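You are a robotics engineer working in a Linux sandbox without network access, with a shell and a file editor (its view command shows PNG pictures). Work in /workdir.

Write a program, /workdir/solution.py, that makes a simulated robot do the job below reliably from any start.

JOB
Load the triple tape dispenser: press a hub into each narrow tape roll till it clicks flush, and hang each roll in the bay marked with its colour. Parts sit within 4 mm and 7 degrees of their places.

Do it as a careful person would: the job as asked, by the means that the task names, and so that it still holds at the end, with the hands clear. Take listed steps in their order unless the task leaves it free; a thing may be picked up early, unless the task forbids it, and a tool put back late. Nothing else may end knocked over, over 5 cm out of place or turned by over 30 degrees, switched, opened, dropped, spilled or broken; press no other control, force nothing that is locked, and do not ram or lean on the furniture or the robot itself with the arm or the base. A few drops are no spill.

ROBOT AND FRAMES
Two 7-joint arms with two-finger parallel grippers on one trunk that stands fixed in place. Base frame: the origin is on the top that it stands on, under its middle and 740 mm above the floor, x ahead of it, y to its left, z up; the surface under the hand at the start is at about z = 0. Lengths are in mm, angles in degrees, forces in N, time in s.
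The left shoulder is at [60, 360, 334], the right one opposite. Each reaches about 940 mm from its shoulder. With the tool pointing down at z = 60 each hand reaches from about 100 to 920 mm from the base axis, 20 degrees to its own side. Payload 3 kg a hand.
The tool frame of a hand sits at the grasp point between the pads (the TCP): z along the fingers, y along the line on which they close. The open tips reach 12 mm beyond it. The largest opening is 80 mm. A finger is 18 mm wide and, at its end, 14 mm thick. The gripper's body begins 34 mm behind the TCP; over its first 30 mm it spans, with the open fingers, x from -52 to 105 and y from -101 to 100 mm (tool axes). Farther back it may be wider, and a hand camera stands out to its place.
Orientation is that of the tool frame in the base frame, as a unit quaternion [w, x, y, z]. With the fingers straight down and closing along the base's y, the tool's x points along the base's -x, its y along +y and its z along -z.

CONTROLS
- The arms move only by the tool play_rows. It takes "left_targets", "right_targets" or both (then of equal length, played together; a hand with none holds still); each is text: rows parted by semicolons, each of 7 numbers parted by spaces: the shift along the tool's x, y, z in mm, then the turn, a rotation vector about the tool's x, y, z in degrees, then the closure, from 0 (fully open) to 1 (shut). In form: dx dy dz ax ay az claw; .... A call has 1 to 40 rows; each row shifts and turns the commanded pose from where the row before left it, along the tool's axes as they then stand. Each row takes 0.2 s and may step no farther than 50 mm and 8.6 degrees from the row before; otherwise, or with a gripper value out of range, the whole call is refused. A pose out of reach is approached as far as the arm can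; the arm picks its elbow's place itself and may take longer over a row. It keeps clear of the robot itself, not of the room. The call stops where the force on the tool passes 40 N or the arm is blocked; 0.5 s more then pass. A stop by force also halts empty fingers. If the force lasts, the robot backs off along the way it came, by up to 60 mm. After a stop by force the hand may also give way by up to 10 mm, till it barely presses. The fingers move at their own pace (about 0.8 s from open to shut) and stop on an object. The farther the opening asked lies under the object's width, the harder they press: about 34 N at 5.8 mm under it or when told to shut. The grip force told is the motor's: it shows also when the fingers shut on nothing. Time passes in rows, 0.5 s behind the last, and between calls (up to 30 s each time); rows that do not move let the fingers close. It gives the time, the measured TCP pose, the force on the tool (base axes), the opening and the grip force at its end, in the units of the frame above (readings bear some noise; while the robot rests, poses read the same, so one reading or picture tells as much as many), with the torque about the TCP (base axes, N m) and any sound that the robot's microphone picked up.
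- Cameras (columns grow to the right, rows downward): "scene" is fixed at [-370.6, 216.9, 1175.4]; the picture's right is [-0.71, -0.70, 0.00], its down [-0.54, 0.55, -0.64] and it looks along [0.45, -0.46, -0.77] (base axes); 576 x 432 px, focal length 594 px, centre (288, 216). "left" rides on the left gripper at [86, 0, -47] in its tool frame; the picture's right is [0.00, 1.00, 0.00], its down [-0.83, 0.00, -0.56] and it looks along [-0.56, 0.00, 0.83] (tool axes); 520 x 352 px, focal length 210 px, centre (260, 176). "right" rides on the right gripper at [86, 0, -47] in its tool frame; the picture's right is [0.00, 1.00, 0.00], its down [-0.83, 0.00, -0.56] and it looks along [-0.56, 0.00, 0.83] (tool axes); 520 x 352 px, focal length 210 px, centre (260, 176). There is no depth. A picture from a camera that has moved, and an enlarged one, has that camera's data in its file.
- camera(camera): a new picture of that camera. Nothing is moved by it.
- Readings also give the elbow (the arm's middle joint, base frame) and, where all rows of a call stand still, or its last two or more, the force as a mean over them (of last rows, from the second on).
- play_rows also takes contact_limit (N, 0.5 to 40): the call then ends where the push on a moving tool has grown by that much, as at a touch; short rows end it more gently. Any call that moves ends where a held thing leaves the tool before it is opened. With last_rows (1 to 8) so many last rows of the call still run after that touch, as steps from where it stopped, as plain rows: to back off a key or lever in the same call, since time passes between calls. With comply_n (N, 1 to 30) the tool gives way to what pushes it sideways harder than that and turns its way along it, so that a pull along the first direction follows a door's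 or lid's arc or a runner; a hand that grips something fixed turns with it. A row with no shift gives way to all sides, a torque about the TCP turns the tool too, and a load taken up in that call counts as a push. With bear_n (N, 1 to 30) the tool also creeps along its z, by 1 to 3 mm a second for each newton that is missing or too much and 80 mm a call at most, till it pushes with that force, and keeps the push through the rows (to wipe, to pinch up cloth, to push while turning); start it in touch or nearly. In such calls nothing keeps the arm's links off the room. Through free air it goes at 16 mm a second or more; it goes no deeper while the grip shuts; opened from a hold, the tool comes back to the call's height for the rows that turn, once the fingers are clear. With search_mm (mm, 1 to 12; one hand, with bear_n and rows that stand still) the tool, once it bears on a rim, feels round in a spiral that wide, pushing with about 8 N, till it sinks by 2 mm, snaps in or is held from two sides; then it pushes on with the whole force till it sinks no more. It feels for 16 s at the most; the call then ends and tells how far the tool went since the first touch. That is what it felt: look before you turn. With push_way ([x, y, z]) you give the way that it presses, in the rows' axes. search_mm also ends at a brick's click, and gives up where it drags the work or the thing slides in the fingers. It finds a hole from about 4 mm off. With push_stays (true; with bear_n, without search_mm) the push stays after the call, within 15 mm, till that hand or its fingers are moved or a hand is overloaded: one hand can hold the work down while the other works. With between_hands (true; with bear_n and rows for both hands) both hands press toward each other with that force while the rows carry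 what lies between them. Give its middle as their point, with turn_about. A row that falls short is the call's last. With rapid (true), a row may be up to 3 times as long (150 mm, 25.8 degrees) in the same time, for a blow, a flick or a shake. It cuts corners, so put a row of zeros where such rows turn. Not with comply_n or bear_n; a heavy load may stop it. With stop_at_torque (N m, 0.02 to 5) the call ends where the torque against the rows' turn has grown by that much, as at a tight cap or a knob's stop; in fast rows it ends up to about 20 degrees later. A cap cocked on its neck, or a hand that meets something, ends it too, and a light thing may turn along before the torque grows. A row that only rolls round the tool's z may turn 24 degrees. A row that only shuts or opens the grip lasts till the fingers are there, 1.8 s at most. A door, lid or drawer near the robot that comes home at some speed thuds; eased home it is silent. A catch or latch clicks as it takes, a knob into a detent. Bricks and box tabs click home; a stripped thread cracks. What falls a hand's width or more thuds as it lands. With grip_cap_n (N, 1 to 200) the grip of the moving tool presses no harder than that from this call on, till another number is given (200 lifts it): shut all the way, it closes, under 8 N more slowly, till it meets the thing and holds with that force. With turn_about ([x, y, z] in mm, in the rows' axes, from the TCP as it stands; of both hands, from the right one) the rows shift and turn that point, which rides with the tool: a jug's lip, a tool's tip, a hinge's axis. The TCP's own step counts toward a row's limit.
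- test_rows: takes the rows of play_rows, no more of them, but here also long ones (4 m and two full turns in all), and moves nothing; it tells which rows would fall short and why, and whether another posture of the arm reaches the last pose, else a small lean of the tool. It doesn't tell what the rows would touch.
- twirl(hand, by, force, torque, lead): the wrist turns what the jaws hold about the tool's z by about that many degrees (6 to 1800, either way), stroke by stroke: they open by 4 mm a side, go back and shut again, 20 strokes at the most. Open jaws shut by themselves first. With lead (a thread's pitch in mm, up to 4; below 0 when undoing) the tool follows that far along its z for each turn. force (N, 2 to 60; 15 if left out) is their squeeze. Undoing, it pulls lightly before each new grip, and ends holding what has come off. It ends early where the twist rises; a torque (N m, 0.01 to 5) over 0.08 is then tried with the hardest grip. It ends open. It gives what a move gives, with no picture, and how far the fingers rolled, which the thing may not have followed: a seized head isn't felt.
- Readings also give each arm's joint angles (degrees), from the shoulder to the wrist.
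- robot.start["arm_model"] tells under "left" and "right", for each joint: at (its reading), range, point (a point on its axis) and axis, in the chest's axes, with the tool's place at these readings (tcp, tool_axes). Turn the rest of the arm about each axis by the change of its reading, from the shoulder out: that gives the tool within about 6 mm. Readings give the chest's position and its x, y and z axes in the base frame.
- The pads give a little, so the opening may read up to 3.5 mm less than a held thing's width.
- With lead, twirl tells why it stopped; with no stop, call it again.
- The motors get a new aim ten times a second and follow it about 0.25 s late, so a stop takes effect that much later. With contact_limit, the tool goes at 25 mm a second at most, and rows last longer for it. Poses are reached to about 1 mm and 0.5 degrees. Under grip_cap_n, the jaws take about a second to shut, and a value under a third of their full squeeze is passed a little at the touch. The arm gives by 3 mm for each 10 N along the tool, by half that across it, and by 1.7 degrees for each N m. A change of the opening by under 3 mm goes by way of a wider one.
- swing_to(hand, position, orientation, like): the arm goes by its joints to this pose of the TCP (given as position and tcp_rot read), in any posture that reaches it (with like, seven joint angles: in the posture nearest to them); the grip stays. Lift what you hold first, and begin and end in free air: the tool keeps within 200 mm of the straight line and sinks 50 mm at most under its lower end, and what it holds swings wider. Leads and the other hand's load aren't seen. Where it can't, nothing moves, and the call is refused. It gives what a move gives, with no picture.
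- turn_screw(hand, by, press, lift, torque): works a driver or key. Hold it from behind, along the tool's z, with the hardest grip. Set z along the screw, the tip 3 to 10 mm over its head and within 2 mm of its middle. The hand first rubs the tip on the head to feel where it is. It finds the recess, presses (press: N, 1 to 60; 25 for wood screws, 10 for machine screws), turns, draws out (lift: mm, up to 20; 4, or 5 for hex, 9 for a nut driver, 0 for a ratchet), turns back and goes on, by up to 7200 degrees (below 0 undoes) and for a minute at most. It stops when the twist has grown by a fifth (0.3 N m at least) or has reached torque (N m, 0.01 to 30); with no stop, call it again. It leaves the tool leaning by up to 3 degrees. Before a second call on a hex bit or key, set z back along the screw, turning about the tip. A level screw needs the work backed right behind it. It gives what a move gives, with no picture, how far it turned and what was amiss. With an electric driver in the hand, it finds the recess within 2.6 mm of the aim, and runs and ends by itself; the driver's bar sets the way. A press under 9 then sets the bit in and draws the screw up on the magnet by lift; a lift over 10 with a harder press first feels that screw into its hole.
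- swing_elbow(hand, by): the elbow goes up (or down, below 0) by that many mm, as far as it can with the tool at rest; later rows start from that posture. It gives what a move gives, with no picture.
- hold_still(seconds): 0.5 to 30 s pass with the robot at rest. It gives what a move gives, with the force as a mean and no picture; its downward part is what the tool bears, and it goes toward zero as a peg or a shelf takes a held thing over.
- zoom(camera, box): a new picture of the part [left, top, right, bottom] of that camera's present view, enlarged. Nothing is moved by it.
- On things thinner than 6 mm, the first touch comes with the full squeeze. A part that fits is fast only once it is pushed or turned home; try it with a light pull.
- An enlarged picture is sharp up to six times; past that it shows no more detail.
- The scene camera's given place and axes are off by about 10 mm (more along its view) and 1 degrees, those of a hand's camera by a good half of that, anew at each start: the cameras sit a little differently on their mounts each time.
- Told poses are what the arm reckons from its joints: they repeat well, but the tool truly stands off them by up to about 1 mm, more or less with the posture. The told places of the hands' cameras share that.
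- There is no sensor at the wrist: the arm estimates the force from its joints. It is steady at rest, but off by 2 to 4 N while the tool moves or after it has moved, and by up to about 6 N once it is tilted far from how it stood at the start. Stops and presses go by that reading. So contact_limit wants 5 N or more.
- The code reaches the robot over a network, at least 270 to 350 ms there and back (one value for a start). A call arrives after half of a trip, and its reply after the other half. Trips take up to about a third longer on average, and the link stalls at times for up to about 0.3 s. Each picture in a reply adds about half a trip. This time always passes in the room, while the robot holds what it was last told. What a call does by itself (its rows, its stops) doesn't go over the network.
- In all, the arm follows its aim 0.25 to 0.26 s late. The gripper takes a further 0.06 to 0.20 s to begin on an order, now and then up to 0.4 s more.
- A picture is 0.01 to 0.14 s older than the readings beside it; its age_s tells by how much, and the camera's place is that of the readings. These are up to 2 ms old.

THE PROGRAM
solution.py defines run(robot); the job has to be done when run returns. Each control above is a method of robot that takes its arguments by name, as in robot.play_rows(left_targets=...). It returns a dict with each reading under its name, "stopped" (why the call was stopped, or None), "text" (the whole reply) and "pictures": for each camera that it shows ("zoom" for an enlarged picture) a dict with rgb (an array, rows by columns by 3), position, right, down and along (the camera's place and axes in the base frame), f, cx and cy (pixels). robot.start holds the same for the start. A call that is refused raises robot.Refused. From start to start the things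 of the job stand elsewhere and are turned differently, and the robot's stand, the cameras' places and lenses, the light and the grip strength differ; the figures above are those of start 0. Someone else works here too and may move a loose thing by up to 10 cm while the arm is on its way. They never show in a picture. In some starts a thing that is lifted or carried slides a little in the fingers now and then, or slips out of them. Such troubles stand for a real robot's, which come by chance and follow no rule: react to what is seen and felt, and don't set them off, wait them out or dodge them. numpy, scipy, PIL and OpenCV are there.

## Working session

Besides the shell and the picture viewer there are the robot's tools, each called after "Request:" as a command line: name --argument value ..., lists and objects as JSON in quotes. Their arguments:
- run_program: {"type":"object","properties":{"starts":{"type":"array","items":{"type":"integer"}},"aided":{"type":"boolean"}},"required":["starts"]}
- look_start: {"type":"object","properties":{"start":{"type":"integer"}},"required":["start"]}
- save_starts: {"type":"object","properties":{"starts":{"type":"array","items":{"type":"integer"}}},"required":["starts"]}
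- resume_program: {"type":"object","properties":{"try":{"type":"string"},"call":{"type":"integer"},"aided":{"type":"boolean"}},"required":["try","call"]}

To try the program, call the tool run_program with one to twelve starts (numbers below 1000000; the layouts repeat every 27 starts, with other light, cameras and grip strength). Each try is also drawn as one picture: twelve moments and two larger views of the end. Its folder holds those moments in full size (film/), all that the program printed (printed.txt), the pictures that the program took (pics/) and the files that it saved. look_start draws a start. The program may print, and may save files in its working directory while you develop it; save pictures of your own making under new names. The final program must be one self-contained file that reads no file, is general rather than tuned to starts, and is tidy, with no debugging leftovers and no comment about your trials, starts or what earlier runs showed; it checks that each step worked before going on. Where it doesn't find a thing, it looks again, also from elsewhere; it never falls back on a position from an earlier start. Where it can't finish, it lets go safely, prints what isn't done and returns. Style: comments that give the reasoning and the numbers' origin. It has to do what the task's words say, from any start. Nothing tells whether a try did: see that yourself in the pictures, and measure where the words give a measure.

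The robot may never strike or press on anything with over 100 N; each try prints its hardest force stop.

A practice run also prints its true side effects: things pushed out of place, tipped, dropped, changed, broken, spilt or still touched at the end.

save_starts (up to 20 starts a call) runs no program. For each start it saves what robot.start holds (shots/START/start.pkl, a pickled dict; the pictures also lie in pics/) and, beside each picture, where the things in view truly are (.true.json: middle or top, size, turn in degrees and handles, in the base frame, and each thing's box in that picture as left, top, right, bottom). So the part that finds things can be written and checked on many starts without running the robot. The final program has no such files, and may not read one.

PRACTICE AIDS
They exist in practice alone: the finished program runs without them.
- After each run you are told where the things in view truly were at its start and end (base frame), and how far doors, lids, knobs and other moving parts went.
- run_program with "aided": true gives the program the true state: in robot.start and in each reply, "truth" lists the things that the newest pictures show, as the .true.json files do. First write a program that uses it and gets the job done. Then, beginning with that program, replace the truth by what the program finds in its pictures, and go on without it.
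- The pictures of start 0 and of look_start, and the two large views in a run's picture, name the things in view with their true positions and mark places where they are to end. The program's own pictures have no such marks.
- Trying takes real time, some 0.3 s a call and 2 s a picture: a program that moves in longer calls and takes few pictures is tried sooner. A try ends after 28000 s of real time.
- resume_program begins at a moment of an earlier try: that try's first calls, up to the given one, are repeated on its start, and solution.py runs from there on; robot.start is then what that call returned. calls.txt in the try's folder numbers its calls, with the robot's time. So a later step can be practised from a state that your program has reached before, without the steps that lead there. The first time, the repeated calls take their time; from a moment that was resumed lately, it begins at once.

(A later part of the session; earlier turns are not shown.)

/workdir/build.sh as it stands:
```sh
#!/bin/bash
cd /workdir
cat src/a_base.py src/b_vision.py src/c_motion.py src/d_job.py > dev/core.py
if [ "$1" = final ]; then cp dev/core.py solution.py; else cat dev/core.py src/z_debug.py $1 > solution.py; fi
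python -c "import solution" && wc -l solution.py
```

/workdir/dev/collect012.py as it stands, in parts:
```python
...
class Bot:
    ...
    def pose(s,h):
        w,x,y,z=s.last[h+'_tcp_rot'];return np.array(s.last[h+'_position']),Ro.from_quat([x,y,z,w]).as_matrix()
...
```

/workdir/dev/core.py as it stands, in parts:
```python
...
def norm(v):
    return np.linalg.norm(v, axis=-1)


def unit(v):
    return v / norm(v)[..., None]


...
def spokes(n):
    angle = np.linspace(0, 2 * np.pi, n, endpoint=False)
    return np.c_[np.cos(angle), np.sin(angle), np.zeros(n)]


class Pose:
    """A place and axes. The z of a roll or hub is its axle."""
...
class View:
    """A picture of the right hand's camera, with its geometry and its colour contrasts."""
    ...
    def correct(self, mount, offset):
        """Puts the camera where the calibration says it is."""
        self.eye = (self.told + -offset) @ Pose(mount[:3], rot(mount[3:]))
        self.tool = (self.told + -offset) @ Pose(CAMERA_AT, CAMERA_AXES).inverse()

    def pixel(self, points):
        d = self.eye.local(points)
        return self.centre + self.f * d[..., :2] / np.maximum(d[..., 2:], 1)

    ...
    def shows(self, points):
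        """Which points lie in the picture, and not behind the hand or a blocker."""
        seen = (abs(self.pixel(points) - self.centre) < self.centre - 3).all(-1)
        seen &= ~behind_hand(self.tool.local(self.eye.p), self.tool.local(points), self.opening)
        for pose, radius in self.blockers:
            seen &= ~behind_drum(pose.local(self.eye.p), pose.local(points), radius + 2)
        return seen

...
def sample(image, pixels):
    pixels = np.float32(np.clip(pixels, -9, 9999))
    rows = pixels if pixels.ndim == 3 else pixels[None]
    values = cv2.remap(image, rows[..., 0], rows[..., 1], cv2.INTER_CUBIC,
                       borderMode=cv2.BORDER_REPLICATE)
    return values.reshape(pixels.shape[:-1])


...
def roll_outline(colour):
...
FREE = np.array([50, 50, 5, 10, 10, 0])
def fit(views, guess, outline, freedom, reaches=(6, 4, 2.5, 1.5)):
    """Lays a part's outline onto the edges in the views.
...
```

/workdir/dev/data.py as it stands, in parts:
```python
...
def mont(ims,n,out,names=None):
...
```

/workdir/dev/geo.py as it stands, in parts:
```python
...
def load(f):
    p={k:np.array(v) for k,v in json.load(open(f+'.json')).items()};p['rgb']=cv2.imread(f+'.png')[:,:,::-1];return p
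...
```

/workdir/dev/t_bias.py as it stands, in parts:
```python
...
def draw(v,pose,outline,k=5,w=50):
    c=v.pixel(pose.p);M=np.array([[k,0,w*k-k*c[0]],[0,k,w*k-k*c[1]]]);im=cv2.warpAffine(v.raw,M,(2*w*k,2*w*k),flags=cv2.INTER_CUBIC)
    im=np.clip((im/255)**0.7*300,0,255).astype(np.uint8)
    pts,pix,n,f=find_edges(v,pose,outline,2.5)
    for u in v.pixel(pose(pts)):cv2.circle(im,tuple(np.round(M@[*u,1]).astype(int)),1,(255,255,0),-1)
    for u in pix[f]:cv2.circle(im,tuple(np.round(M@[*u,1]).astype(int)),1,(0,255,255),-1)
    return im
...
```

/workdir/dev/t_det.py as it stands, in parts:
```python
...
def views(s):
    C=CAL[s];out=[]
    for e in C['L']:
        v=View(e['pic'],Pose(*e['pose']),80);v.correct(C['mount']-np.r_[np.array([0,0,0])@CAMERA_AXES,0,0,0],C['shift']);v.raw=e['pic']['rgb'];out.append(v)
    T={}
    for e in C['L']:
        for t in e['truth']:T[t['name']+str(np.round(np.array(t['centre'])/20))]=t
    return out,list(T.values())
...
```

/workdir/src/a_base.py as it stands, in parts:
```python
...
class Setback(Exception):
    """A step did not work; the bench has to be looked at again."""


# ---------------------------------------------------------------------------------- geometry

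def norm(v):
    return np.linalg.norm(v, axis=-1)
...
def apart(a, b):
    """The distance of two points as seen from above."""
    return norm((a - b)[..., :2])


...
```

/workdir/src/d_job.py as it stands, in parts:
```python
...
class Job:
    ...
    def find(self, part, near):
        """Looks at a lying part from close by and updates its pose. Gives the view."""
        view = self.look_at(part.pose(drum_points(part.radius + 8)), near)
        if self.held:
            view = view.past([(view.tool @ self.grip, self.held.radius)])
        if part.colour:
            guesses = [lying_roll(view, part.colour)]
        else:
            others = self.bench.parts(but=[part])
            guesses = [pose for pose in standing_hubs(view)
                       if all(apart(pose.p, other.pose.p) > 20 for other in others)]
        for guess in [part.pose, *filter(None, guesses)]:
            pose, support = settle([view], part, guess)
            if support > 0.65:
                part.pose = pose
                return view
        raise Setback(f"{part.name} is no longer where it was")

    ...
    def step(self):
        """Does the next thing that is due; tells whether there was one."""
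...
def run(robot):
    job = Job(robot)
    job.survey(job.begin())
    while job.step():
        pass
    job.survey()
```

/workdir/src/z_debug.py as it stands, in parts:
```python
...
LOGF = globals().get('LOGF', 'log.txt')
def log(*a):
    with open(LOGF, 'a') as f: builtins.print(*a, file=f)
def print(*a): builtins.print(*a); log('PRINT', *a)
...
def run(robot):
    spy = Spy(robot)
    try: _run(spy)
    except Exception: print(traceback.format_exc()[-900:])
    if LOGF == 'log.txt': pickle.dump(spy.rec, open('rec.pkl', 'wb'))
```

```bash
cd /workdir && sed -n '/^CAL/,$p' runs/014_start2/log.txt | cut -c1-200 | grep -v '^  File\|^    '"[a-z~]" | head -90
```

```text
CAL [5.57, 4.34, -0.34, -0.15, 0.52, -0.2] [-0.6 -0.5  0.6]
> survey [V,V,V,V,V,V]
   19 go play r t43.2 cpu1.0 [317.3, -191.1, 293.0] F [0, -1, -1] op 80.0 q [17, -31, 23, 152, -3, 75, -38] 
   20 go play r t46.5 cpu0.0 [329.4, -251.8, 320.4] F [-1, -1, 0] op 80.0 q [2, -27, 18, 144, 5, 92, -7] 
   21 camera
   22 go play r t52.2 cpu1.8 [338.9, 79.2, 319.7] F [0, -2, 1] op 80.0 q [22, 19, 40, 98, -9, 98, 8] 
   23 travel swin r t54.5 cpu0.0 [340.0, 79.3, 319.9] F [-2, 0, 0] op 80.0 q [58, 15, 0, 98, 0, 97, 0] 
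   24 camera
> gather {}
> place_dispenser V P[268.7  19.5   0.6]t0.0
      fit place_dispenser 1 marks_outline [P[268.4  19.4   0. ]t0.0,1.00]
< place_dispenser = None grip None
< gather = [a hub] grip None
   25 go play r t58.1 cpu1.5 [249.1, 144.8, 320.5] F [0, -1, 2] op 80.0 q [63, 2, 6, 116, 0, 67, 0] 
   26 camera
> gather {}
> place_dispenser V P[268.7  19.5   0.6]t0.0
      fit place_dispenser 1 marks_outline [P[268.4  19.4   0. ]t0.0,1.00]
< place_dispenser = None grip None
< gather = [a hub] grip None
   27 go play r t64.3 cpu1.7 [189.2, -220.6, 317.9] F [1, 0, 1] op 80.0 q [51, -46, -4, 159, -2, 97, 3] 
   28 camera
> gather {}
> place_dispenser V P[268.7  19.5   0.6]t0.0
      fit place_dispenser 1 marks_outline [P[268.4  19.4   0. ]t0.0,1.00]
< place_dispenser = None grip None
< gather = [a hub] grip None
   29 go play r t70.8 cpu1.8 [158.8, 170.5, 319.9] F [-2, -2, 0] op 80.0 q [67, 13, 14, 101, -3, 88, 2] 
   30 camera
> gather {}
> place_dispenser V P[268.5  19.4  -0.6]t0.0
      fit place_dispenser 1 marks_outline [P[268.5  19.5   0. ]t0.0,1.00]
< place_dispenser = None grip None
< gather = [] grip None
< survey = None grip None
  BENCH [red[ 464.9 -282.1   24. ]t0.0,green[ 330.5 -408.1   19.8]t8.2,yellow[ 288.  -182.5   24. ]t0.0,hub[233.5 213.   24. ]t0.0,hub[336.9 245.8  24. ]t0.0,hub[257.  319.7  21. ]t0.0] P[268.5  19.5 
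> carry red[ 464.9 -282.1   24. ]t0.0 [ 417.5 -234.9   12. ]
> take red[ 464.9 -282.1   24. ]t0.0 P[ 0. 46.  4.]t0.0 36.00 16.00
   31 jaws play r t75.7 cpu2.9 [159.1, 170.2, 320.1] F [-2, -1, 0] op 36.1 q [67, 13, 14, 102, -2, 88, 2] 
> find red[ 464.9 -282.1   24. ]t0.0 P[ 472.9 -327.4  163. ]t0.0
   32 go play r t80.7 cpu0.1 [474.2, -325.9, 161.8] F [-1, 0, 2] op 36.1 q [24, -4, -20, 153, -3, 32, -4] 
   33 camera
      fit find 1 outline [P[ 464.3 -283.1   25. ]t0.8,0.96]
      fit find 1 outline [P[ 464.6 -282.7   24. ]t0.0,0.92]
< find red[ 464.6 -282.7   24. ]t0.0 = V grip None
   34 go play r t82.8 cpu0.1 [473.3, -327.9, 77.8] F [0, 0, 0] op 36.1 q [30, 12, -22, 153, 14, 17, -16] 
   35 camera
      fit take 2 outline [P[ 464.5 -282.7   24.7]t0.5,0.92]
      fit take 2 outline [P[ 464.7 -282.3   24. ]t0.0,0.87]
      fit take 1 outline [P[ 464.7 -282.2   24. ]t0.0,0.91]
   36 go play r t84.5 cpu0.1 [472.1, -327.6, 58.1] F [-2, 1, 2] op 36.1 q [27, 15, -18, 152, 19, 14, -19] 
   37 feel play r t86.7 cpu0.0 [473.2, -327.6, 27.7] F [-1, -1, 0] op 36.1 q [21, 21, -11, 150, 25, 10, -24] 
   38 jaws play r t88.2 cpu0.0 [473.2, -327.5, 27.9] F [-1, -2, 2] op 16.5 q [21, 21, -11, 150, 25, 10, -24] 
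   39 go play r t90.1 cpu0.0 [472.2, -327.8, 77.5] F [-2, 0, -2] op 16.3 q [28, 11, -21, 153, 15, 17, -16] 
< take red[ 464.7 -282.3   24. ]t0.0 = None grip P[ 0.5 45.9  4.2]t0.3
> put P[ 417.5 -234.9   24. ]t0.0 36.00
   40 go play r t91.6 cpu0.0 [418.0, -281.7, 78.2] F [-2, -1, 0] op 16.3 q [37, 6, -22, 162, 11, 13, 4] 
   41 go play r t92.7 cpu0.0 [417.9, -280.6, 57.1] F [0, 1, 1] op 16.3 q [34, 11, -17, 160, 19, 10, -2] 
   42 feel play r t94.8 cpu0.0 [418.0, -280.4, 28.7] F [0, -2, 1] op 16.3 q [27, 17, -8, 158, 30, 6, -10] 
   43 jaws play r t96.2 cpu0.0 [418.0, -280.5, 28.9] F [0, -2, 2] op 36.4 q [27, 17, -8, 158, 30, 6, -10] 
   44 go play r t97.7 cpu0.0 [417.7, -281.0, 78.9] F [-1, -2, 0] op 36.4 q [40, 6, -24, 161, 12, 14, 4] 
< put = None grip None
< carry red[ 417.5 -234.6   25.1]t0.2 = None grip None
> carry green[ 330.5 -408.1   19.8]t8.2 [ 306.8 -320.5   12. ]
> take green[ 330.5 -408.1   19.8]t8.2 P[-0.9 46.   4.9]t10.0 36.00 16.00
> find green[ 330.5 -408.1   19.8]t8.2 P[ 375.5 -397.6  159.7]t1.8
   45 go play r t103.0 cpu0.8 [375.8, -398.1, 159.8] F [0, 0, -1] op 36.4 q [27, -25, -41, 169, -33, 34, -84] 
   46 travel swin r t105.2 cpu0.0 [375.5, -397.7, 159.9] F [0, -1, 0] op 36.4 q [-6, -21, 0, 171, -4, 29, -103] 
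   47 camera
      TRUE narrow red tape roll [417.0, -235.0, 24.0] -4.0 0
      TRUE narrow green tape roll [239.0, -449.0, 12.0] -54.0 0
      fit find 1 outline [P[ 336.3 -416.5   32. ]t37.1,0.10]
      fit find 1 outline [P[ 238.3 -449.8   12.7]t0.1,1.00]
      fit find 1 outline [P[ 237.8 -449.8   12. ]t0.0,0.96]
< find green[ 237.8 -449.8   12. ]t0.0 = V grip None
PRINT ~~~~~~^^
                                    ~^^^^^^^^^^^^^^^
                                    ~^^^^^^^^^^^^^^^
<run_path>.Setback: there is no room for the hand with the green roll
```

View /workdir/runs/014_start2/film.png

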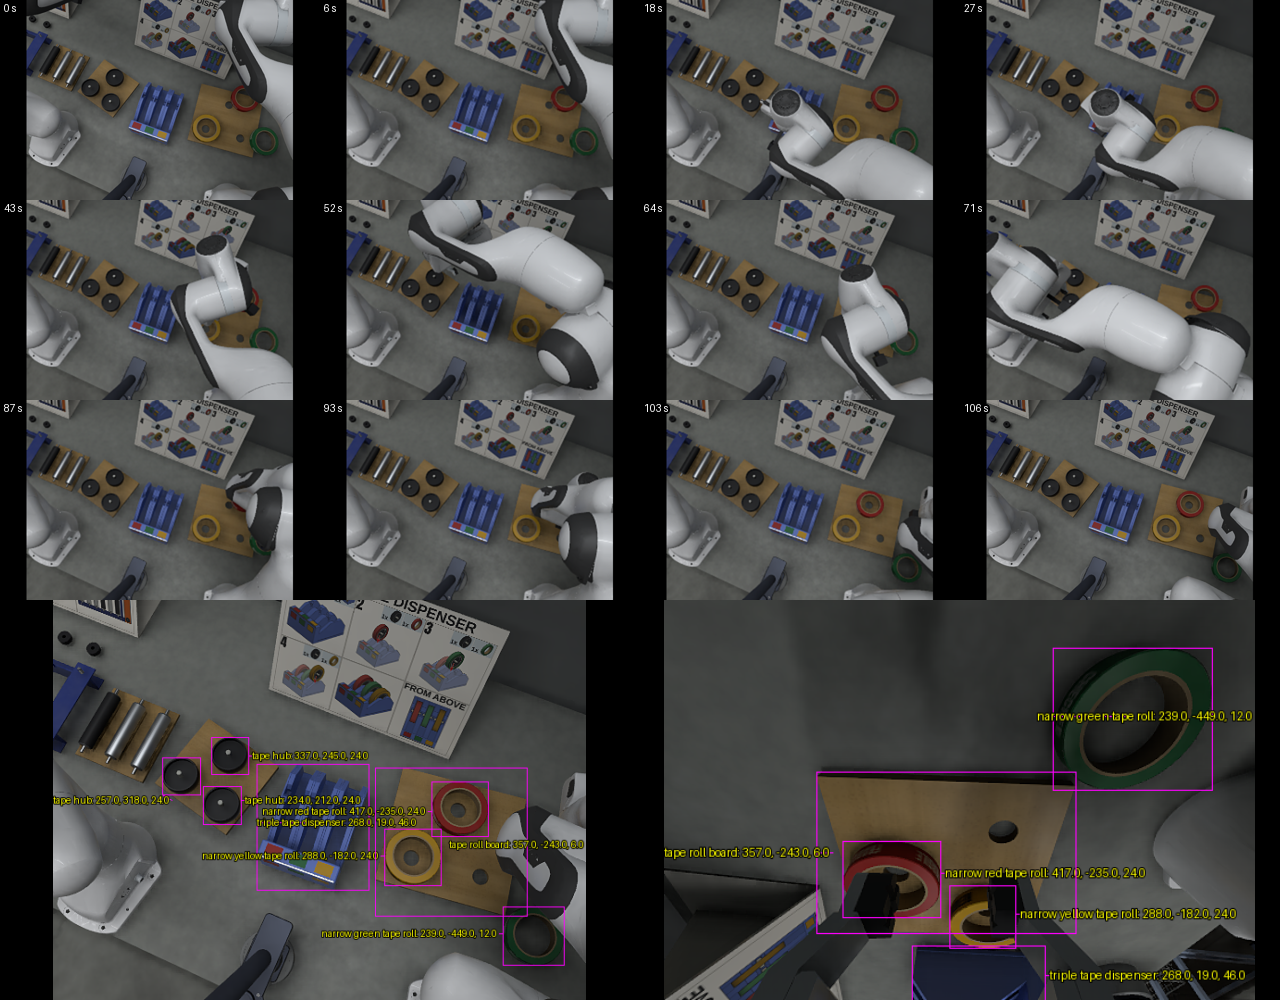

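```bash
cd /workdir && python - <<'E'
p='src/a_base.py';s=open(p).read()
s=s.replace('''has to be looked at again."""
''','''has to be looked at again."""


class Moved(Setback):
    """A part was found again at another place, so the step has to be planned anew."""
''')
open(p,'w').write(s)
p='src/d_job.py';s=open(p).read()
s=s.replace('''                part.pose = pose
                return view
''','''                shift, part.pose = apart(pose.p, part.pose.p), pose
                if shift > 8:
                    raise Moved(f"{part.name} has been moved")
                return view
''')
s=s.replace('''    while job.step():
        pass
''','''    while True:
        try:
            if not job.step():
                break
        except Moved as e:
            print(e)
            if job.held:
                raise
''')
open(p,'w').write(s)
p='src/z_debug.py';s=open(p).read()
s=s.replace("except Exception: print(traceback.format_exc()[-900:])","except Exception as e: log(*[f'  TB {f.name}:{f.lineno} {f.line}' for f in traceback.extract_tb(e.__traceback__) if f.name!='g'], sep='\\n'); print('CRASH', repr(e))")
open(p,'w').write(s)
E
./build.sh
```

```text
1323 solution.py
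```

Request:
run_program --starts '[2]' --aided true

```text
start 2: the program crashed; ended at 226 s after 112 calls; force stops 0; side effects: reel hub is still touched; picture: runs/015_start2/film.png
truly, at the start (base frame, mm): triple tape dispenser middle [268.0, 19.0, 46.0], turned -87.0 degrees; narrow red tape roll middle [465.0, -282.0, 24.0], turned 6.0 degrees; narrow green tape roll middle [330.0, -408.0, 20.0], turned -56.0 degrees; narrow yellow tape roll middle [288.0, -182.0, 24.0], turned -162.0 degrees; tape hub middle [257.0, 318.0, 24.0], turned 78.0 degrees; tape hub middle [337.0, 245.0, 24.0], turned 78.0 degrees; tape hub middle [234.0, 212.0, 24.0], turned 78.0 degrees; tape loading leaflet middle [614.0, 30.0, 133.0], turned -90.0 degrees; steel roller middle [300.0, 413.0, 23.0], turned 90.0 degrees; tape roll board middle [357.0, -243.0, 6.0], turned -82.0 degrees; hub board middle [292.0, 255.0, 6.0], turned -102.0 degrees; steel roller middle [300.0, 475.0, 23.0], turned 90.0 degrees; roller board middle [300.0, 475.0, 7.0], turned -90.0 degrees; rubber roller middle [300.0, 537.0, 23.0], turned 90.0 degrees
truly, at the end (base frame, mm): triple tape dispenser middle [268.0, 19.0, 46.0], turned -87.0 degrees; narrow red tape roll middle [420.0, -235.0, 24.0], turned -3.0 degrees; narrow green tape roll middle [309.0, -320.0, 24.0], turned -66.0 degrees; narrow yellow tape roll middle [288.0, -182.0, 24.0], turned -162.0 degrees; tape hub middle [309.0, -320.0, 24.0], turned 37.0 degrees; tape hub middle [420.0, -235.0, 24.0], turned 28.0 degrees; tape hub middle [355.0, -169.0, 177.0], turned 38.0 degrees; tape roll board middle [357.0, -243.0, 6.0], turned -82.0 degrees; tape loading leaflet middle [614.0, 30.0, 133.0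], turned -90.0 degrees
Traceback (most recent call last):
  File "solution.py", line 1321, in run
    try: _run(spy)
         ~~~~^^^^^
  File "solution.py", line 1250, in run
    if not job.step():
           ~~~~~~~~^^
  File "solution.py", line 1227, in step
    self.press(hub, roll, pin_grip(PITCHES[cost.argmin()]))
    ~~~~~~~~~~^^^^^^^^^^^^^^^^^^^^^^^^^^^^^^^^^^^^^^^^^^^^^
  File "solution.py", line 1302, in g
    log('>', n, *map(_fmt, a)); r = f(self, *a, **k)
                                    ~^^^^^^^^^^^^^^^
  File "solution.py", line 1090, in press
    self.check_seat(roll, tool)
    ~~~~~~~~~~~~~~~^^^^^^^^^^^^
  File "solution.py", line 1116, in check_seat
    view = self.find(roll, above(tool, 120))
  File "solution.py", line 1302, in g
    log('>', n, *map(_fmt, a)); r = f(self, *a, **k)
                                    ~^^^^^^^^^^^^^^^
  File "solution.py", line 1012, in find
    raise Setback(f"{part.name} is no longer where it was")
<run_path>.Setback: the yellow roll is no longer where it was

During handling of the above exception, another exception occurred:

Traceback (most recent call last):
  File "solution.py", line 1322, in run
    except Exception as e: log(*[f'  TB {f.name}:{f.lineno} {f.line}' for f in traceback.extract_tb(e.__traceback__) if f.name!='g'], sep='\n'); print('CRASH', repr(e))
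                           ~~~^^^^^^^^^^^^^^^^^^^^^^^^^^^^^^^^^^^^^^^^^^^^^^^^^^^^^^^^^^^^^^^^^^^^^^^^^^^^^^^^^^^^^^^^^^^^^^^^^^^^^^^^^^^^^^^^^
TypeError: log() got an unexpected keyword argument 'sep'
```

```bash
cd /workdir && sed -i "s/def log(\*a):/def log(*a, **k):/; s/builtins.print(\*a, file=f)/builtins.print(*a, file=f, **k)/" src/z_debug.py; sed -n '/^PRINT/,$p' runs/015_start2/log.txt | cut -c1-190 | sed 's/ cpu[0-9.]*//; s/ play//' | head -170; ls runs/015_start2/pics | tail -4
```

```text
132_right.json
132_right.png
139_right.json
139_right.png
```

```bash
cd /workdir && cat > dev/lg.sh <<'E'
#!/bin/bash
# usage: lg.sh run from-pattern nlines
sed -n "/$2/,\$p" /workdir/runs/$1/log.txt | sed 's/ cpu[0-9.]*//; s/ play//; s/  */ /g; s/, /,/g; s/\[ /[/g' | cut -c1-190 | head -${3:-60}
E
chmod +x dev/lg.sh; dev/lg.sh 015_start2 '^> carry green' 170
```

```text
> carry green[331.1 -407.6 18.6]t8.1 [307.3 -319.7 12. ]
> take green[331.1 -407.6 18.6]t8.1 P[-0.9 46. 4.9]t10.0 36.00 16.00
> find green[331.1 -407.6 18.6]t8.1 P[376.3 -396.9 158.4]t1.9
 45 go r t103.5 [377.0,-397.6,158.3] F [-1,0,2] op 36.4 q [28,-25,-42,169,-34,34,-83] 
 46 travel swin r t105.7 [375.9,-396.9,158.3] F [0,0,0] op 36.4 q [-6,-20,0,171,-4,29,-103] 
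 47 camera
 TRUE narrow red tape roll [418.0,-234.0,24.0] -4.0 0
 fit find 1 outline [P[330.1 -408.4 19.9]t7.5,0.98]
< find green[330.1 -408.4 19.9]t7.5 = V grip None
 48 go r t107.8 [375.4,-399.7,74.6] F [0,1,1] op 36.4 q [-10,1,0,170,-14,8,-95] 
 49 camera
 fit take 2 outline [P[330.2 -408.4 19.7]t7.9,0.91]
 fit take 1 outline [P[330.2 -408.3 19.7]t7.9,0.90]
 50 go r t109.5 [375.6,-405.5,54.4] F [0,-1,0] op 36.4 q [-9,7,-4,168,-22,4,-90] 
 51 feel r t111.5 [375.8,-401.4,25.1] F [-1,2,2] op 36.4 q [-1,16,-12,166,-27,-3,-86] 
 52 jaws r t113.0 [375.7,-401.4,25.3] F [-1,1,2] op 16.6 q [-1,15,-12,166,-26,-3,-86] 
 53 go r t114.7 [375.2,-400.5,74.8] F [-2,-1,0] op 16.6 q [-13,1,3,170,-14,8,-96] 
< take green[330.2 -408.4 19.7]t7.9 = None grip P[-1.1 46.1 5.3]t10.0
> put P[307.3 -319.7 24. ]t0.0 36.00
 54 go r t116.4 [354.1,-317.8,79.7] F [0,-2,0] op 16.6 q [-5,-2,10,170,-37,16,-48] 
 55 go r t117.7 [353.1,-319.2,59.0] F [0,0,-1] op 16.6 q [-6,4,8,168,-52,14,-37] 
 56 feel r t119.7 [353.0,-320.5,30.3] F [0,-1,0] op 16.6 q [-4,12,3,163,-69,11,-22] 
 57 jaws r t121.0 [353.1,-320.5,30.4] F [-1,0,1] op 35.5 q [-4,12,3,163,-69,11,-22] 
 58 go r t122.5 [353.2,-317.8,79.6] F [-1,-2,0] op 35.5 q [-6,-2,11,171,-37,16,-48] 
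< put = None grip None
< carry green[307. -319.9 24.9]t0.0 = None grip None
> press hub[336.6 246.4 24. ]t0.0 red[418.4 -234.3 24.5]t0.5 P[0. 0. 17.5]t0.0
> find red[418.4 -234.3 24.5]t0.5 P[419.5 -233.7 197. ]t0.5
 59 go r t127.2 [419.1,-233.5,197.2] F [-1,0,1] op 35.5 q [1,-16,20,158,9,38,-7] 
 60 camera
 TRUE narrow green tape roll [308.0,-320.0,24.0] -66.0 0
 fit find 1 outline [P[418.4 -234. 24.2]t0.5,0.95]
 fit find 1 outline [P[418.4 -234. 24. ]t0.0,0.95]
< find red[418.4 -234. 24. ]t0.0 = V grip None
 fit check_seat 1 hole_outline [P[417.2 -235.2 12. ]t0.0,0.84]
> take hub[336.6 246.4 24. ]t0.0 P[0. 0. 17.5]t0.0 28.00 10.00
 61 jaws r t129.1 [419.2,-233.6,197.1] F [0,0,2] op 27.6 q [1,-16,20,158,9,38,-7] 
> find hub[336.6 246.4 24. ]t0.0 P[336.6 246.4 176.5]t0.0
 62 go r t133.7 [338.4,246.8,177.6] F [1,-2,-1] op 27.6 q [37,35,33,98,-23,54,10] 
 63 travel swin r t135.6 [336.6,247.0,177.0] F [0,-1,0] op 27.6 q [64,30,2,99,-1,50,-4] 
 64 camera
 fit find 1 hub_outline [P[337.8 246.8 21.4]t2.2,1.00]
 fit find 1 hub_outline [P[338. 246.9 21. ]t0.0,0.99]
< find hub[338. 246.9 21. ]t0.0 = V grip None
 65 go r t137.8 [338.0,246.8,87.7] F [-2,-1,1] op 27.6 q [64,39,2,100,-2,42,-3] 
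 66 camera
 fit take 2 hub_outline [P[337.5 245.9 23.1]t1.4,0.92]
 fit take 2 hub_outline [P[337.4 245.3 24. ]t0.0,0.79]
 fit take 1 hub_outline [P[337.4 245.3 24. ]t0.0,0.75]
 67 go r t139.5 [337.7,245.0,72.0] F [0,-2,2] op 27.6 q [63,40,2,100,-2,40,-4] 
 68 feel r t141.8 [337.5,244.4,40.6] F [-1,0,0] op 27.6 q [64,44,2,99,-2,37,-3] 
 69 jaws r t143.1 [337.5,244.4,40.7] F [0,0,0] op 9.2 q [64,44,2,99,-2,37,-3] 
 70 go r t144.9 [337.0,245.2,91.6] F [0,-2,-1] op 9.2 q [63,38,2,100,-2,42,-3] 
< take hub[337.4 245.3 24. ]t0.0 = None grip P[-0.8 0.5 16.7]t0.3
> find red[418.4 -234. 24. ]t0.0 P[417.5 -234.1 195.7]t0.3
 71 go r t150.3 [453.3,-269.0,193.4] F [-1,-1,0] op 9.2 q [35,-12,-23,154,-8,37,-1] 
 72 camera
 TRUE tape hub [453.0,-269.0,177.0] 28.0 0
 fit find 1 outline [P[418.3 -234.5 24.3]t1.1,0.95]
 fit find 1 outline [P[418.5 -234.3 24. ]t0.0,0.97]
< find red[418.5 -234.3 24. ]t0.0 = V grip P[-0.8 0.5 16.7]t0.3
 fit check_seat 1 hole_outline [P[417.7 -235.9 12. ]t0.0,1.00]
> check_grip V
 fit check_grip 1 hub_outline [P[453.6 -269.4 176.6]t1.3,1.00]
< check_grip = None grip P[-0.3 -0. 16.8]t1.4
 73 go r t152.7 [419.0,-234.9,91.2] F [0,-1,1] op 9.2 q [39,4,-19,159,5,18,-4] 
 74 camera
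 TRUE tape hub [419.0,-235.0,74.0] 28.0 1
 75 go r t154.4 [417.9,-233.8,70.4] F [0,0,1] op 9.2 q [38,9,-16,158,10,15,-7] 
 76 feel r t157.3 [419.2,-235.1,40.9] F [-2,-1,2] op 9.3 q [34,15,-10,157,17,10,-13] ['heard: snap']
 77 press r t159.8 [419.9,-234.9,38.9] F [-4,-3,19] op 9.3 q [33,16,-10,156,17,9,-14] 
 78 press r t160.8 [419.9,-234.8,38.8] F [-2,-1,8] op 9.3 q [33,16,-10,156,17,9,-14] 
 79 jaws r t162.7 [419.8,-234.7,38.7] F [-2,0,2] op 28.3 q [33,16,-10,156,17,9,-14] 
 80 go r t164.2 [418.8,-234.8,87.3] F [1,0,0] op 28.3 q [39,5,-18,159,5,18,-5] 
< press hub[419.8 -234.7 21.9]t0.7 red[418.5 -234.3 24. ]t0.0 = None grip None
> press hub[256.6 320.5 21. ]t0.0 green[307. -319.9 24.9]t0.0 P[-6.4 0. 17.7]t20.0
> find green[307. -319.9 24.9]t0.0 P[347.4 -313. 191.5]t20.0
 81 go r t167.0 [347.7,-314.1,191.2] F [0,-2,1] op 28.3 q [30,-21,-23,160,-8,60,6] 
 82 camera
 TRUE narrow red tape roll [420.0,-235.0,24.0] -3.0 0
 TRUE tape hub [420.0,-235.0,24.0] 28.0 0
 fit find 1 outline [P[308.1 -320.4 24. ]t0.9,1.00]
 fit find 1 outline [P[308.2 -320.4 24. ]t0.0,1.00]
< find green[308.2 -320.4 24. ]t0.0 = V grip None
 fit check_seat 1 hole_outline [P[306.7 -321.2 12. ]t0.0,1.00]
> take hub[256.6 320.5 21. ]t0.0 P[-6.4 0. 17.7]t20.0 28.00 10.00
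> find hub[256.6 320.5 21. ]t0.0 P[282.8 342.5 168.8]t20.0
 83 go r t173.5 [283.9,293.5,166.4] F [-1,-3,0] op 28.3 q [65,48,5,69,6,82,27] 
 84 camera
 fit find 1 hub_outline [P[257.3 318.6 24. ]t2.0,0.95]
 fit find 1 hub_outline [P[257.3 318.5 24. ]t0.0,0.86]
< find hub[257.3 318.5 24. ]t0.0 = V grip None
 85 go r t175.7 [261.6,322.4,92.3] F [-1,-2,0] op 28.3 q [68,59,6,60,6,78,29] 
 86 camera
 fit take 2 hub_outline [P[257.5 318.1 24. ]t1.4,0.89]
 fit take 2 hub_outline [P[257.5 318. 24. ]t0.0,0.85]
 fit take 1 hub_outline [P[257.6 317.9 24. ]t0.0,0.92]
 87 go r t178.2 [257.4,317.6,72.3] F [-1,-2,0] op 28.3 q [69,58,3,64,8,75,28] 
 88 feel r t181.0 [257.7,317.7,43.2] F [-1,-2,2] op 28.3 q [69,62,3,63,7,73,28] 
 89 jaws r t182.4 [257.7,317.6,42.9] F [-1,-2,1] op 9.2 q [69,62,3,63,7,73,28] 
 90 go r t184.2 [261.5,320.9,91.6] F [-2,-2,0] op 9.2 q [68,58,4,61,7,78,28] 
< take hub[257.5 318. 24. ]t0.0 = None grip P[-6.5 0.4 17.8]t19.7
> find green[308.2 -320.4 24. ]t0.0 P[348. -313.6 190.9]t19.7
 91 go r t190.8 [396.1,-312.9,191.6] F [0,1,1] op 9.2 q [32,-12,-25,152,-6,60,3] 
 92 camera
 TRUE tape hub [396.0,-313.0,173.0] 47.0 0
 fit find 1 outline [P[308.1 -320.4 23.8]t1.9,1.00]
 fit find 1 outline [P[308.1 -320.4 24. ]t0.0,1.00]
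< find green[308.1 -320.4 24. ]t0.0 = V grip P[-6.5 0.4 17.8]t19.7
 fit check_seat 1 hole_outline [P[307.1 -321.4 12. ]t0.0,1.00]
> check_grip V
 fit check_grip 1 hub_outline [P[396.5 -313.2 172.1]t1.6,0.82]
< check_grip = None grip P[-6.4 -0.4 18.3]t21.2
 93 go r t193.4 [314.2,-322.1,92.5] F [0,0,0] op 9.2 q [31,-6,-25,168,0,39,6] 
 94 camera
 TRUE tape hub [313.0,-322.0,74.0] 38.0 1
 95 go r t195.1 [309.2,-319.4,73.6] F [-1,-2,1] op 9.2 q [33,-2,-25,168,5,35,2] 
 96 feel r t198.2 [309.2,-320.7,43.6] F [0,0,3] op 9.2 q [33,7,-23,167,15,29,-4] 
 97 press r t200.6 [309.1,-320.4,42.7] F [-4,0,18] op 9.3 q [33,7,-23,166,15,29,-4] ['heard: snap']
 98 press r t201.7 [309.1,-320.4,42.7] F [1,0,2] op 9.3 q [33,7,-22,166,15,29,-4] 
 99 jaws r t203.0 [309.0,-320.4,42.6] F [1,0,1] op 28.3 q [33,7,-22,167,15,28,-4] 
 100 go r t204.4 [314.5,-320.8,92.8] F [0,-3,-1] op 28.3 q [31,-6,-25,168,1,39,6] 
< press hub[308.5 -320.5 23.2]t0.4 green[308.1 -320.4 24. ]t0.0 = None grip None
> press hub[233.2 212.9 24. ]t0.0 yellow[288.2 -181.8 24. ]t0.0 P[-3.2 0. 17.9]t10.0
> find yellow[288.2 -181.8 24. ]t0.0 P[304.2 -168.4 195.3]t10.0
 101 go r t207.0 [303.6,-168.6,195.0] F [0,-2,1] op 28.3 q [46,-24,-8,164,-5,50,2] 
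 102 camera
 TRUE narrow green tape roll [309.0,-320.0,24.0] -66.0 0
 TRUE tape hub [309.0,-320.0,24.0] 37.0 0
 fit find 1 outline [P[287.5 -182.4 26.4]t1.6,0.91]
 fit find 1 outline [P[288.3 -182.1 24. ]t0.0,0.91]
< find yellow[288.3 -182.1 24. ]t0.0 = V grip None
 fit check_seat 1 hole_outline [P[287.3 -182.2 12. ]t0.0,1.00]
> take hub[233.2 212.9 24. ]t0.0 P[-3.2 0. 17.9]t10.0 28.00 10.00
> find hub[233.2 212.9 24. ]t0.0 P[241.8 228. 175.6]t10.0
 103 go r t211.8 [244.1,228.6,176.8] F [-1,-2,1] op 28.3 q [67,27,5,103,0,60,12] 
 104 camera
 fit find 1 hub_outline [P[234.1 212.8 24.1]t1.5,1.00]
 fit find 1 hub_outline [P[234.2 212.8 24. ]t0.0,1.00]
< find hub[234.2 212.8 24. ]t0.0 = V grip None
 105 go r t213.9 [235.2,215.5,92.6] F [-1,-2,1] op 28.3 q [66,33,7,107,-7,50,-2] 
 106 camera
 fit take 2 hub_outline [P[234.2 212.9 23.7]t1.4,0.90]
 fit take 2 hub_outline [P[234.2 212.8 24. ]t0.0,0.89]
 fit take 1 hub_outline [P[234.2 212.8 24. ]t0.0,0.76]
 107 go r t215.6 [233.6,212.1,71.8] F [0,-3,2] op 28.3 q [67,35,7,108,-8,48,-2] 
 108 feel r t217.7 [235.2,213.7,42.5] F [-1,0,1] op 28.3 q [67,39,7,106,-8,45,-1] 
 109 jaws r t219.2 [234.4,212.9,42.5] F [-1,0,1] op 9.2 q [66,39,7,106,-8,45,-1] 
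 110 go r t220.9 [234.8,215.2,91.8] F [-1,-2,0] op 9.2 q [67,33,6,107,-6,50,-2] 
< take hub[234.2 212.8 24. ]t0.0 = None grip P[-3.1 0.2 18.2]t10.3
> find yellow[288.3 -182.1 24. ]t0.0 P[305.4 -168.8 195.6]t10.3
 111 go r t225.5 [355.9,-168.8,195.3] F [0,1,0] op 9.2 q [44,-15,-11,156,-5,50,-2] 
 112 camera
 TRUE tape hub [355.0,-169.0,177.0] 38.0 0
 fit find 1 outline [P[288.3 -182.6 26.7]t2.6,0.65]
 fit find 1 outline [P[288.8 -182.9 24. ]t0.0,0.65]
```

View /workdir/runs/015_start2/pics/139_right.png

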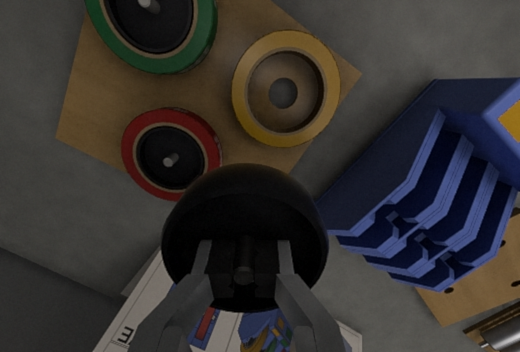

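```bash
cd /workdir && cat dev/t_det.py dev/data.py; cat runs/015_start2/pics/139_right.json; ls runs/015_start2/pics | head -5; cat dev/t_bias.py | head -20
```

```text
import sys,time;sys.path.insert(0,'dev')
from data import *
CAL=pickle.load(open('dev/cal.pkl','rb'))
exec(open('src/a_base.py').read()+open('src/b_vision.py').read())
def views(s):
    C=CAL[s];out=[]
    for e in C['L']:
        v=View(e['pic'],Pose(*e['pose']),80);v.correct(C['mount']-np.r_[np.array([0,0,0])@CAMERA_AXES,0,0,0],C['shift']);v.raw=e['pic']['rgb'];out.append(v)
    T={}
    for e in C['L']:
        for t in e['truth']:T[t['name']+str(np.round(np.array(t['centre'])/20))]=t
    return out,list(T.values())
if __name__=='__main__':
  RE=[];HE=[];t0=time.time();n=0
  for s in STARTS:
    V,T=views(s);HL=[];DD=[]
    for k,v in enumerate(V):
        n+=1
        def vis(c,r):
            c=np.array(c);return v.shows(c+spokes(24)*r+12*Z).mean()>0.85 and unit(v.eye.p-c)[2]>0.68
        for c in BAY_X:
            t=[t for t in T if 'narrow '+c in t['name']][0];p=lying_roll(v,c)
            if p is None:
                if vis(t['centre'],54):print('miss',s,k,c)
            else:
                e=p.p-t['centre'];RE.append([*e,p.tilt-t['tilt'],norm(v.eye.p-p.p),list(BAY_X).index(c)])
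                if norm(e)>10:print('roll err',s,k,c,e,round(p.tilt),t['tilt'])
        H=standing_hubs(v);th=np.array([t['centre'] for t in T if t['name']=='tape hub'])
        for p in H:
            e=p.p-th[norm(th-p.p).argmin()]
            if norm(e)>20:print('false hub',s,k,p.p)
            else:HE.append([*e,p.tilt,norm(v.eye.p-p.p)])
        for c in th:
            if vis(c,38) and not any(norm(p.p-c)<20 for p in H):print('miss hub',s,k,c,unit(v.eye.p-c)[2].round(2))
        d=dispenser_in(v)
        if d:DD.append([k,*d.p,bearing(d.R[:,0])])
    bl=[(Pose(t['centre']),54) for t in T if 'narrow' in t['name']];t=[t for t in T if 'tape roll board' in t['name']][0]
    VV=[v.past(bl) for v in V[:3]];t1=time.time();B=roll_board(VV);t1=time.time()-t1
    print(s,'board',None if B is None else (B.p-t['centre'],round(bearing(B.R[:,0])-t['yaw'],1),[round(fit([v.past(bl)],B,board_outline,FLAT_TURN)[1].real,2) for v in V[7:10]]),round(t1,1))
    for sl in (slice(0,3),slice(3,7,2),slice(4,7,2)):
        r=[]
        for v in V[7:10]:
            pts,pix,nn,f=find_edges(v.past(bl),B,lambda e:board_outline(e)[sl],3);r+=list(((pix-v.pixel(B(pts)))*nn).sum(1)[f])
        print('   ',np.median(r).round(2),end='')
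    print()
  RE=np.array(RE);HE=np.array(HE)
  for c in range(3):
    for nm,m in(('near',RE[:,4]<250),('far',RE[:,4]>250)):
        m=m&(RE[:,5]==c);print('roll',c,nm,m.sum(),RE[m].mean(0),RE[m].std(0))
  for nm,m in(('near',HE[:,4]<250),('far',HE[:,4]>250)):print('hub',nm,m.sum(),HE[m].mean(0),HE[m].std(0))
  print((time.time()-t0)/n)
import pickle,numpy as np,cv2
STARTS=[0,1,2,3,7,9,13,14,17,18,19,21]
def logs(s): return pickle.load(open(f'/workdir/runs/012_start{s}/log.pkl','rb'))
def mont(ims,n,out,names=None):
    H=max(i.shape[0] for i in ims);W=max(i.shape[1] for i in ims)
    rows=(len(ims)+n-1)//n
    M=np.zeros((rows*H,n*W,3),np.uint8)
    for k,i in enumerate(ims):
        if i.ndim==2:i=np.dstack([i]*3)
        i=np.ascontiguousarray(i[:,:,::-1]).astype(np.uint8)
        if names: cv2.putText(i,str(names[k]),(3,14),0,0.5,(0,255,255),1)
        M[k//n*H:k//n*H+i.shape[0],k%n*W:k%n*W+i.shape[1]]=i
    cv2.imwrite(out,M)
{"position": [297.3, -217.6, 258.0], "right": [-0.6374, 0.7705, 0.0019], "down": [0.7064, 0.5834, 0.4007], "along": [0.3078, 0.2567, -0.9162], "f": 210.5, "cx": 260.0, "cy": 176.0, "age_s": 0.035}000_left.json
000_left.png
000_right.json
000_right.png
000_scene.json
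import sys;sys.path.insert(0,'dev')
from t_det import *
import collections
A=collections.defaultdict(list);ims=[];HB=[]
def draw(v,pose,outline,k=5,w=50):
    c=v.pixel(pose.p);M=np.array([[k,0,w*k-k*c[0]],[0,k,w*k-k*c[1]]]);im=cv2.warpAffine(v.raw,M,(2*w*k,2*w*k),flags=cv2.INTER_CUBIC)
    im=np.clip((im/255)**0.7*300,0,255).astype(np.uint8)
    pts,pix,n,f=find_edges(v,pose,outline,2.5)
    for u in v.pixel(pose(pts)):cv2.circle(im,tuple(np.round(M@[*u,1]).astype(int)),1,(255,255,0),-1)
    for u in pix[f]:cv2.circle(im,tuple(np.round(M@[*u,1]).astype(int)),1,(0,255,255),-1)
    return im
if __name__=='__main__':
 for s in STARTS:
    V,T=views(s)
    for k,v in enumerate(V):
        for t in T:
            c=np.array(t['centre'])
            if t['name']=='tape hub':o=hub_outline;nm='hub'
            elif 'narrow' in t['name'] and t['tilt']==0:nm=t['name'].split()[1];o=roll_outline(nm)
            elif 'roll board' in t['name'] and t['size'][0]>250:
```

```bash
cd /workdir && cat > dev/t_yel.py <<'E'
import sys,json;sys.path.insert(0,'dev')
from t_bias import *
np.set_printoptions(precision=2,suppress=True,linewidth=200)
def wb(raw):
    rgb=cv2.GaussianBlur(raw.astype(np.float32),(0,0),0.7);grey=rgb[(np.ptp(rgb,axis=2)<0.22*rgb.max(2))&(rgb.max(2)>35)]
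    return rgb/np.median(grey/grey.mean(1,keepdims=True),axis=0)
D=[]
for s in STARTS:
    V,T=views(s);t=[t for t in T if 'narrow yellow' in t['name']][0];c=np.array(t['centre'])
    if t['tilt']:continue
    for v in V:
        if v.shows(c+spokes(24)*54+12*Z).mean()>0.85 and unit(v.eye.p-c)[2]>0.68:D.append((v,c,wb(v.raw)))
pic=json.load(open('runs/015_start2/pics/139_right.json'));pic['rgb']=cv2.imread('runs/015_start2/pics/139_right.png')[:,:,::-1].copy()
v=View(pic,Pose(),9);v.correct(np.array([5.57,4.34,-0.34,-0.15,0.52,-0.2]),np.array([-.6,-.5,.6]));v.raw=pic['rgb'];D.append((v,np.array([288,-182,24.]),wb(v.raw)))
def ex(a,b,k=20):return (a-b)/(a+b+k)
VAR={'sat':lambda r,g,b:ex(np.minimum(r,g),b),'chr':lambda r,g,b:(np.minimum(r,g)-b)/120,'k60':lambda r,g,b:ex(np.minimum(r,g),b,60)*1.3,'k150':lambda r,g,b:ex(np.minimum(r,g),b,150)*2,
'hue':lambda r,g,b:(np.minimum(r,g)-.5*b-.5*r)/(r+g+b+60)*5,'mix':lambda r,g,b:(np.minimum(r,g)-.7*b-.3*r)/(g+b+60)*2,'mixc':lambda r,g,b:(np.minimum(r,g)-.7*b-.3*r)/80}
print(len(D))
for n,f in VAR.items():
    R=[]
    for v,c,rgb in D:
        v.contrast['yellow']=f(*cv2.split(rgb));p,s=fit([v],Pose(c+[2,-2,0]),roll_outline('yellow'),FREE);R.append([*(p.p-c),p.tilt,s,norm(v.eye.p-c)])
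    R=np.array(R);m=R[:,5]<300;print(n,np.percentile(R[:,4],[0,5,20,50]),'last',R[-1],'near mean',R[m].mean(0)[:4],'max',abs(R[m]).max(0)[:4],m.sum())
v,c,rgb=D[-1];ims=[]
for n in('sat','chr','mix'):
    v.contrast['yellow']=VAR[n](*cv2.split(rgb));ims.append(draw(v,Pose(c),roll_outline('yellow'),3,70))
mont(ims,3,'/tmp/a.png')
E
python dev/t_yel.py
```

```text
22
sat [0.65 0.65 0.77 0.87] last [ -0.09  -0.85   3.28   1.89   0.65 237.35] near mean [ 0.39 -0.12  2.4   1.97] max [1.64 0.85 4.06 3.35] 9
chr [0.83 0.84 0.85 0.89] last [ -0.46  -0.5   -0.1    2.92   0.97 237.35] near mean [-0.09 -0.18 -0.19  1.38] max [0.65 1.11 1.01 2.92] 9
k60 [0.63 0.72 0.82 0.91] last [ -0.17  -0.83   2.64   1.85   0.72 237.35] near mean [ 0.19 -0.19  1.96  2.03] max [0.84 0.83 3.08 3.47] 9
k150 [0.69 0.74 0.8  0.92] last [ -0.23  -0.74   1.85   3.3    0.77 237.35] near mean [ 0.18 -0.18  1.48  2.21] max [1.02 0.74 2.76 3.3 ] 9
hue [0.7  0.7  0.77 0.86] last [ -0.12  -0.83   2.53   2.78   0.77 237.35] near mean [ 0.28 -0.16  1.85  2.79] max [0.98 0.83 3.4  8.07] 9
mix [0.68 0.7  0.82 0.92] last [ -0.08  -0.82   2.77   3.11   0.7  237.35] near mean [ 0.27 -0.13  1.91  2.35] max [0.93 0.82 3.09 4.77] 9
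mixc [0.83 0.84 0.86 0.88] last [ -0.47  -0.52   0.06   2.97   0.96 237.35] near mean [-0.05 -0.18 -0.03  1.01] max [0.61 0.95 1.09 2.97] 9
```

View /tmp/a.png

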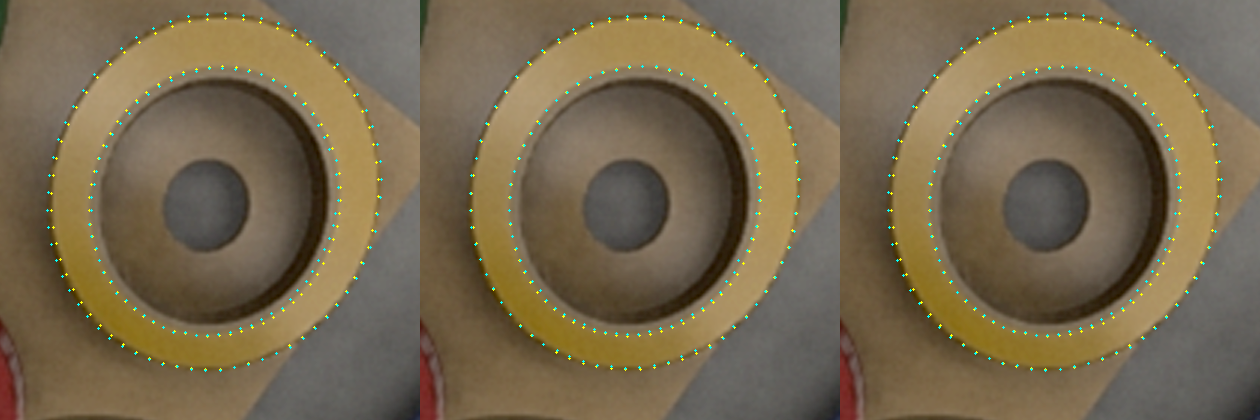

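```bash
cd /workdir && python - <<'E'
import sys;sys.path.insert(0,'dev')
src=open('dev/t_yel.py').read()
head=src.split("D=[]")[0];exec(head)
def ex(a,b,k=20):return (a-b)/(a+b+k)
VV={s:views(s) for s in STARTS}
for col,VAR in dict(red={'sat':lambda r,g,b:ex(r,g),'chr':lambda r,g,b:(r-g)/120,'chr2':lambda r,g,b:(r-g-.6*(g-b))/120},green={'sat':lambda r,g,b:ex(g,np.maximum(r,b)),'chr':lambda r,g,b:(g-np.maximum(r,b))/60,'chr2':lambda r,g,b:np.minimum(g-r,2*(g-b))/80}).items():
  D=[]
  for s in STARTS:
    V,T=VV[s];t=[t for t in T if 'narrow '+col in t['name']][0];c=np.array(t['centre'])
    if t['tilt']:continue
    for v in V:
        if v.shows(c+spokes(24)*54+12*Z).mean()>0.85 and unit(v.eye.p-c)[2]>0.68:D.append((v,c,wb(v.raw)))
  print(col,len(D),np.array([[sample(rgb[...,i],v.pixel(c+spokes(24)*48+12*Z)).mean() for i in range(3)] for v,c,rgb in D[::6]]).round().tolist())
  for n,f in VAR.items():
    R=[]
    for v,c,rgb in D:
        v.contrast[col]=f(*cv2.split(rgb));p,s=fit([v],Pose(c+[2,-2,0]),roll_outline(col),FREE);R.append([*(p.p-c),p.tilt,s,norm(v.eye.p-c)])
    R=np.array(R);m=R[:,5]<300;print(n,np.percentile(R[:,4],[0,5,20,50]),'near mean',R[m].mean(0)[:4],'max',abs(R[m]).max(0)[:4],m.sum(),'far',R[~m].mean(0)[:4],R[~m].std(0)[:4])
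E
```

```text
red 58 [[91.0, 29.0, 28.0], [77.0, 29.0, 28.0], [130.0, 38.0, 35.0], [90.0, 24.0, 22.0], [101.0, 28.0, 26.0], [49.0, 10.0, 9.0], [103.0, 28.0, 26.0], [71.0, 33.0, 33.0], [87.0, 22.0, 20.0], [93.0, 29.0, 27.0]]
sat [0.77 0.9  0.94 0.96] near mean [-0.04  0.04  0.59  0.8 ] max [1.08 1.56 1.68 3.12] 21 far [ 0.27 -0.78  0.19  1.24] [0.58 0.9  1.39 1.31]
chr [0.82 0.85 0.89 0.94] near mean [ 0.36  0.09 -0.45  0.46] max [2.39 1.84 1.31 1.53] 21 far [ 0.24 -1.2  -2.42  0.75] [0.9  1.64 1.26 0.75]
chr2 [0.84 0.88 0.92 0.95] near mean [ 0.31  0.09 -0.39  0.49] max [1.59 1.84 1.3  1.62] 21 far [ 0.24 -1.11 -1.97  0.69] [0.82 1.47 1.08 0.61]
green 5 [[36.0, 69.0, 46.0]]
sat [0.88 0.89 0.9  0.95] near mean [-0.22 -0.46 -0.19  0.82] max [0.89 0.78 0.57 2.03] 3 far [-0.48 -0.87 -0.48  0.24] [0.04 0.51 0.31 0.2 ]
chr [0.91 0.92 0.94 0.96] near mean [-0.16 -0.5  -0.36  0.79] max [0.82 1.01 0.61 1.63] 3 far [-1.48 -1.42 -2.84  0.31] [0.06 0.59 0.29 0.11]
chr2 [0.86 0.88 0.93 0.95] near mean [-0.19 -0.45 -0.44  0.57] max [0.91 0.84 1.01 1.24] 3 far [-0.89 -1.05 -1.48  0.27] [0.03 0.56 0.35 0.12]
```

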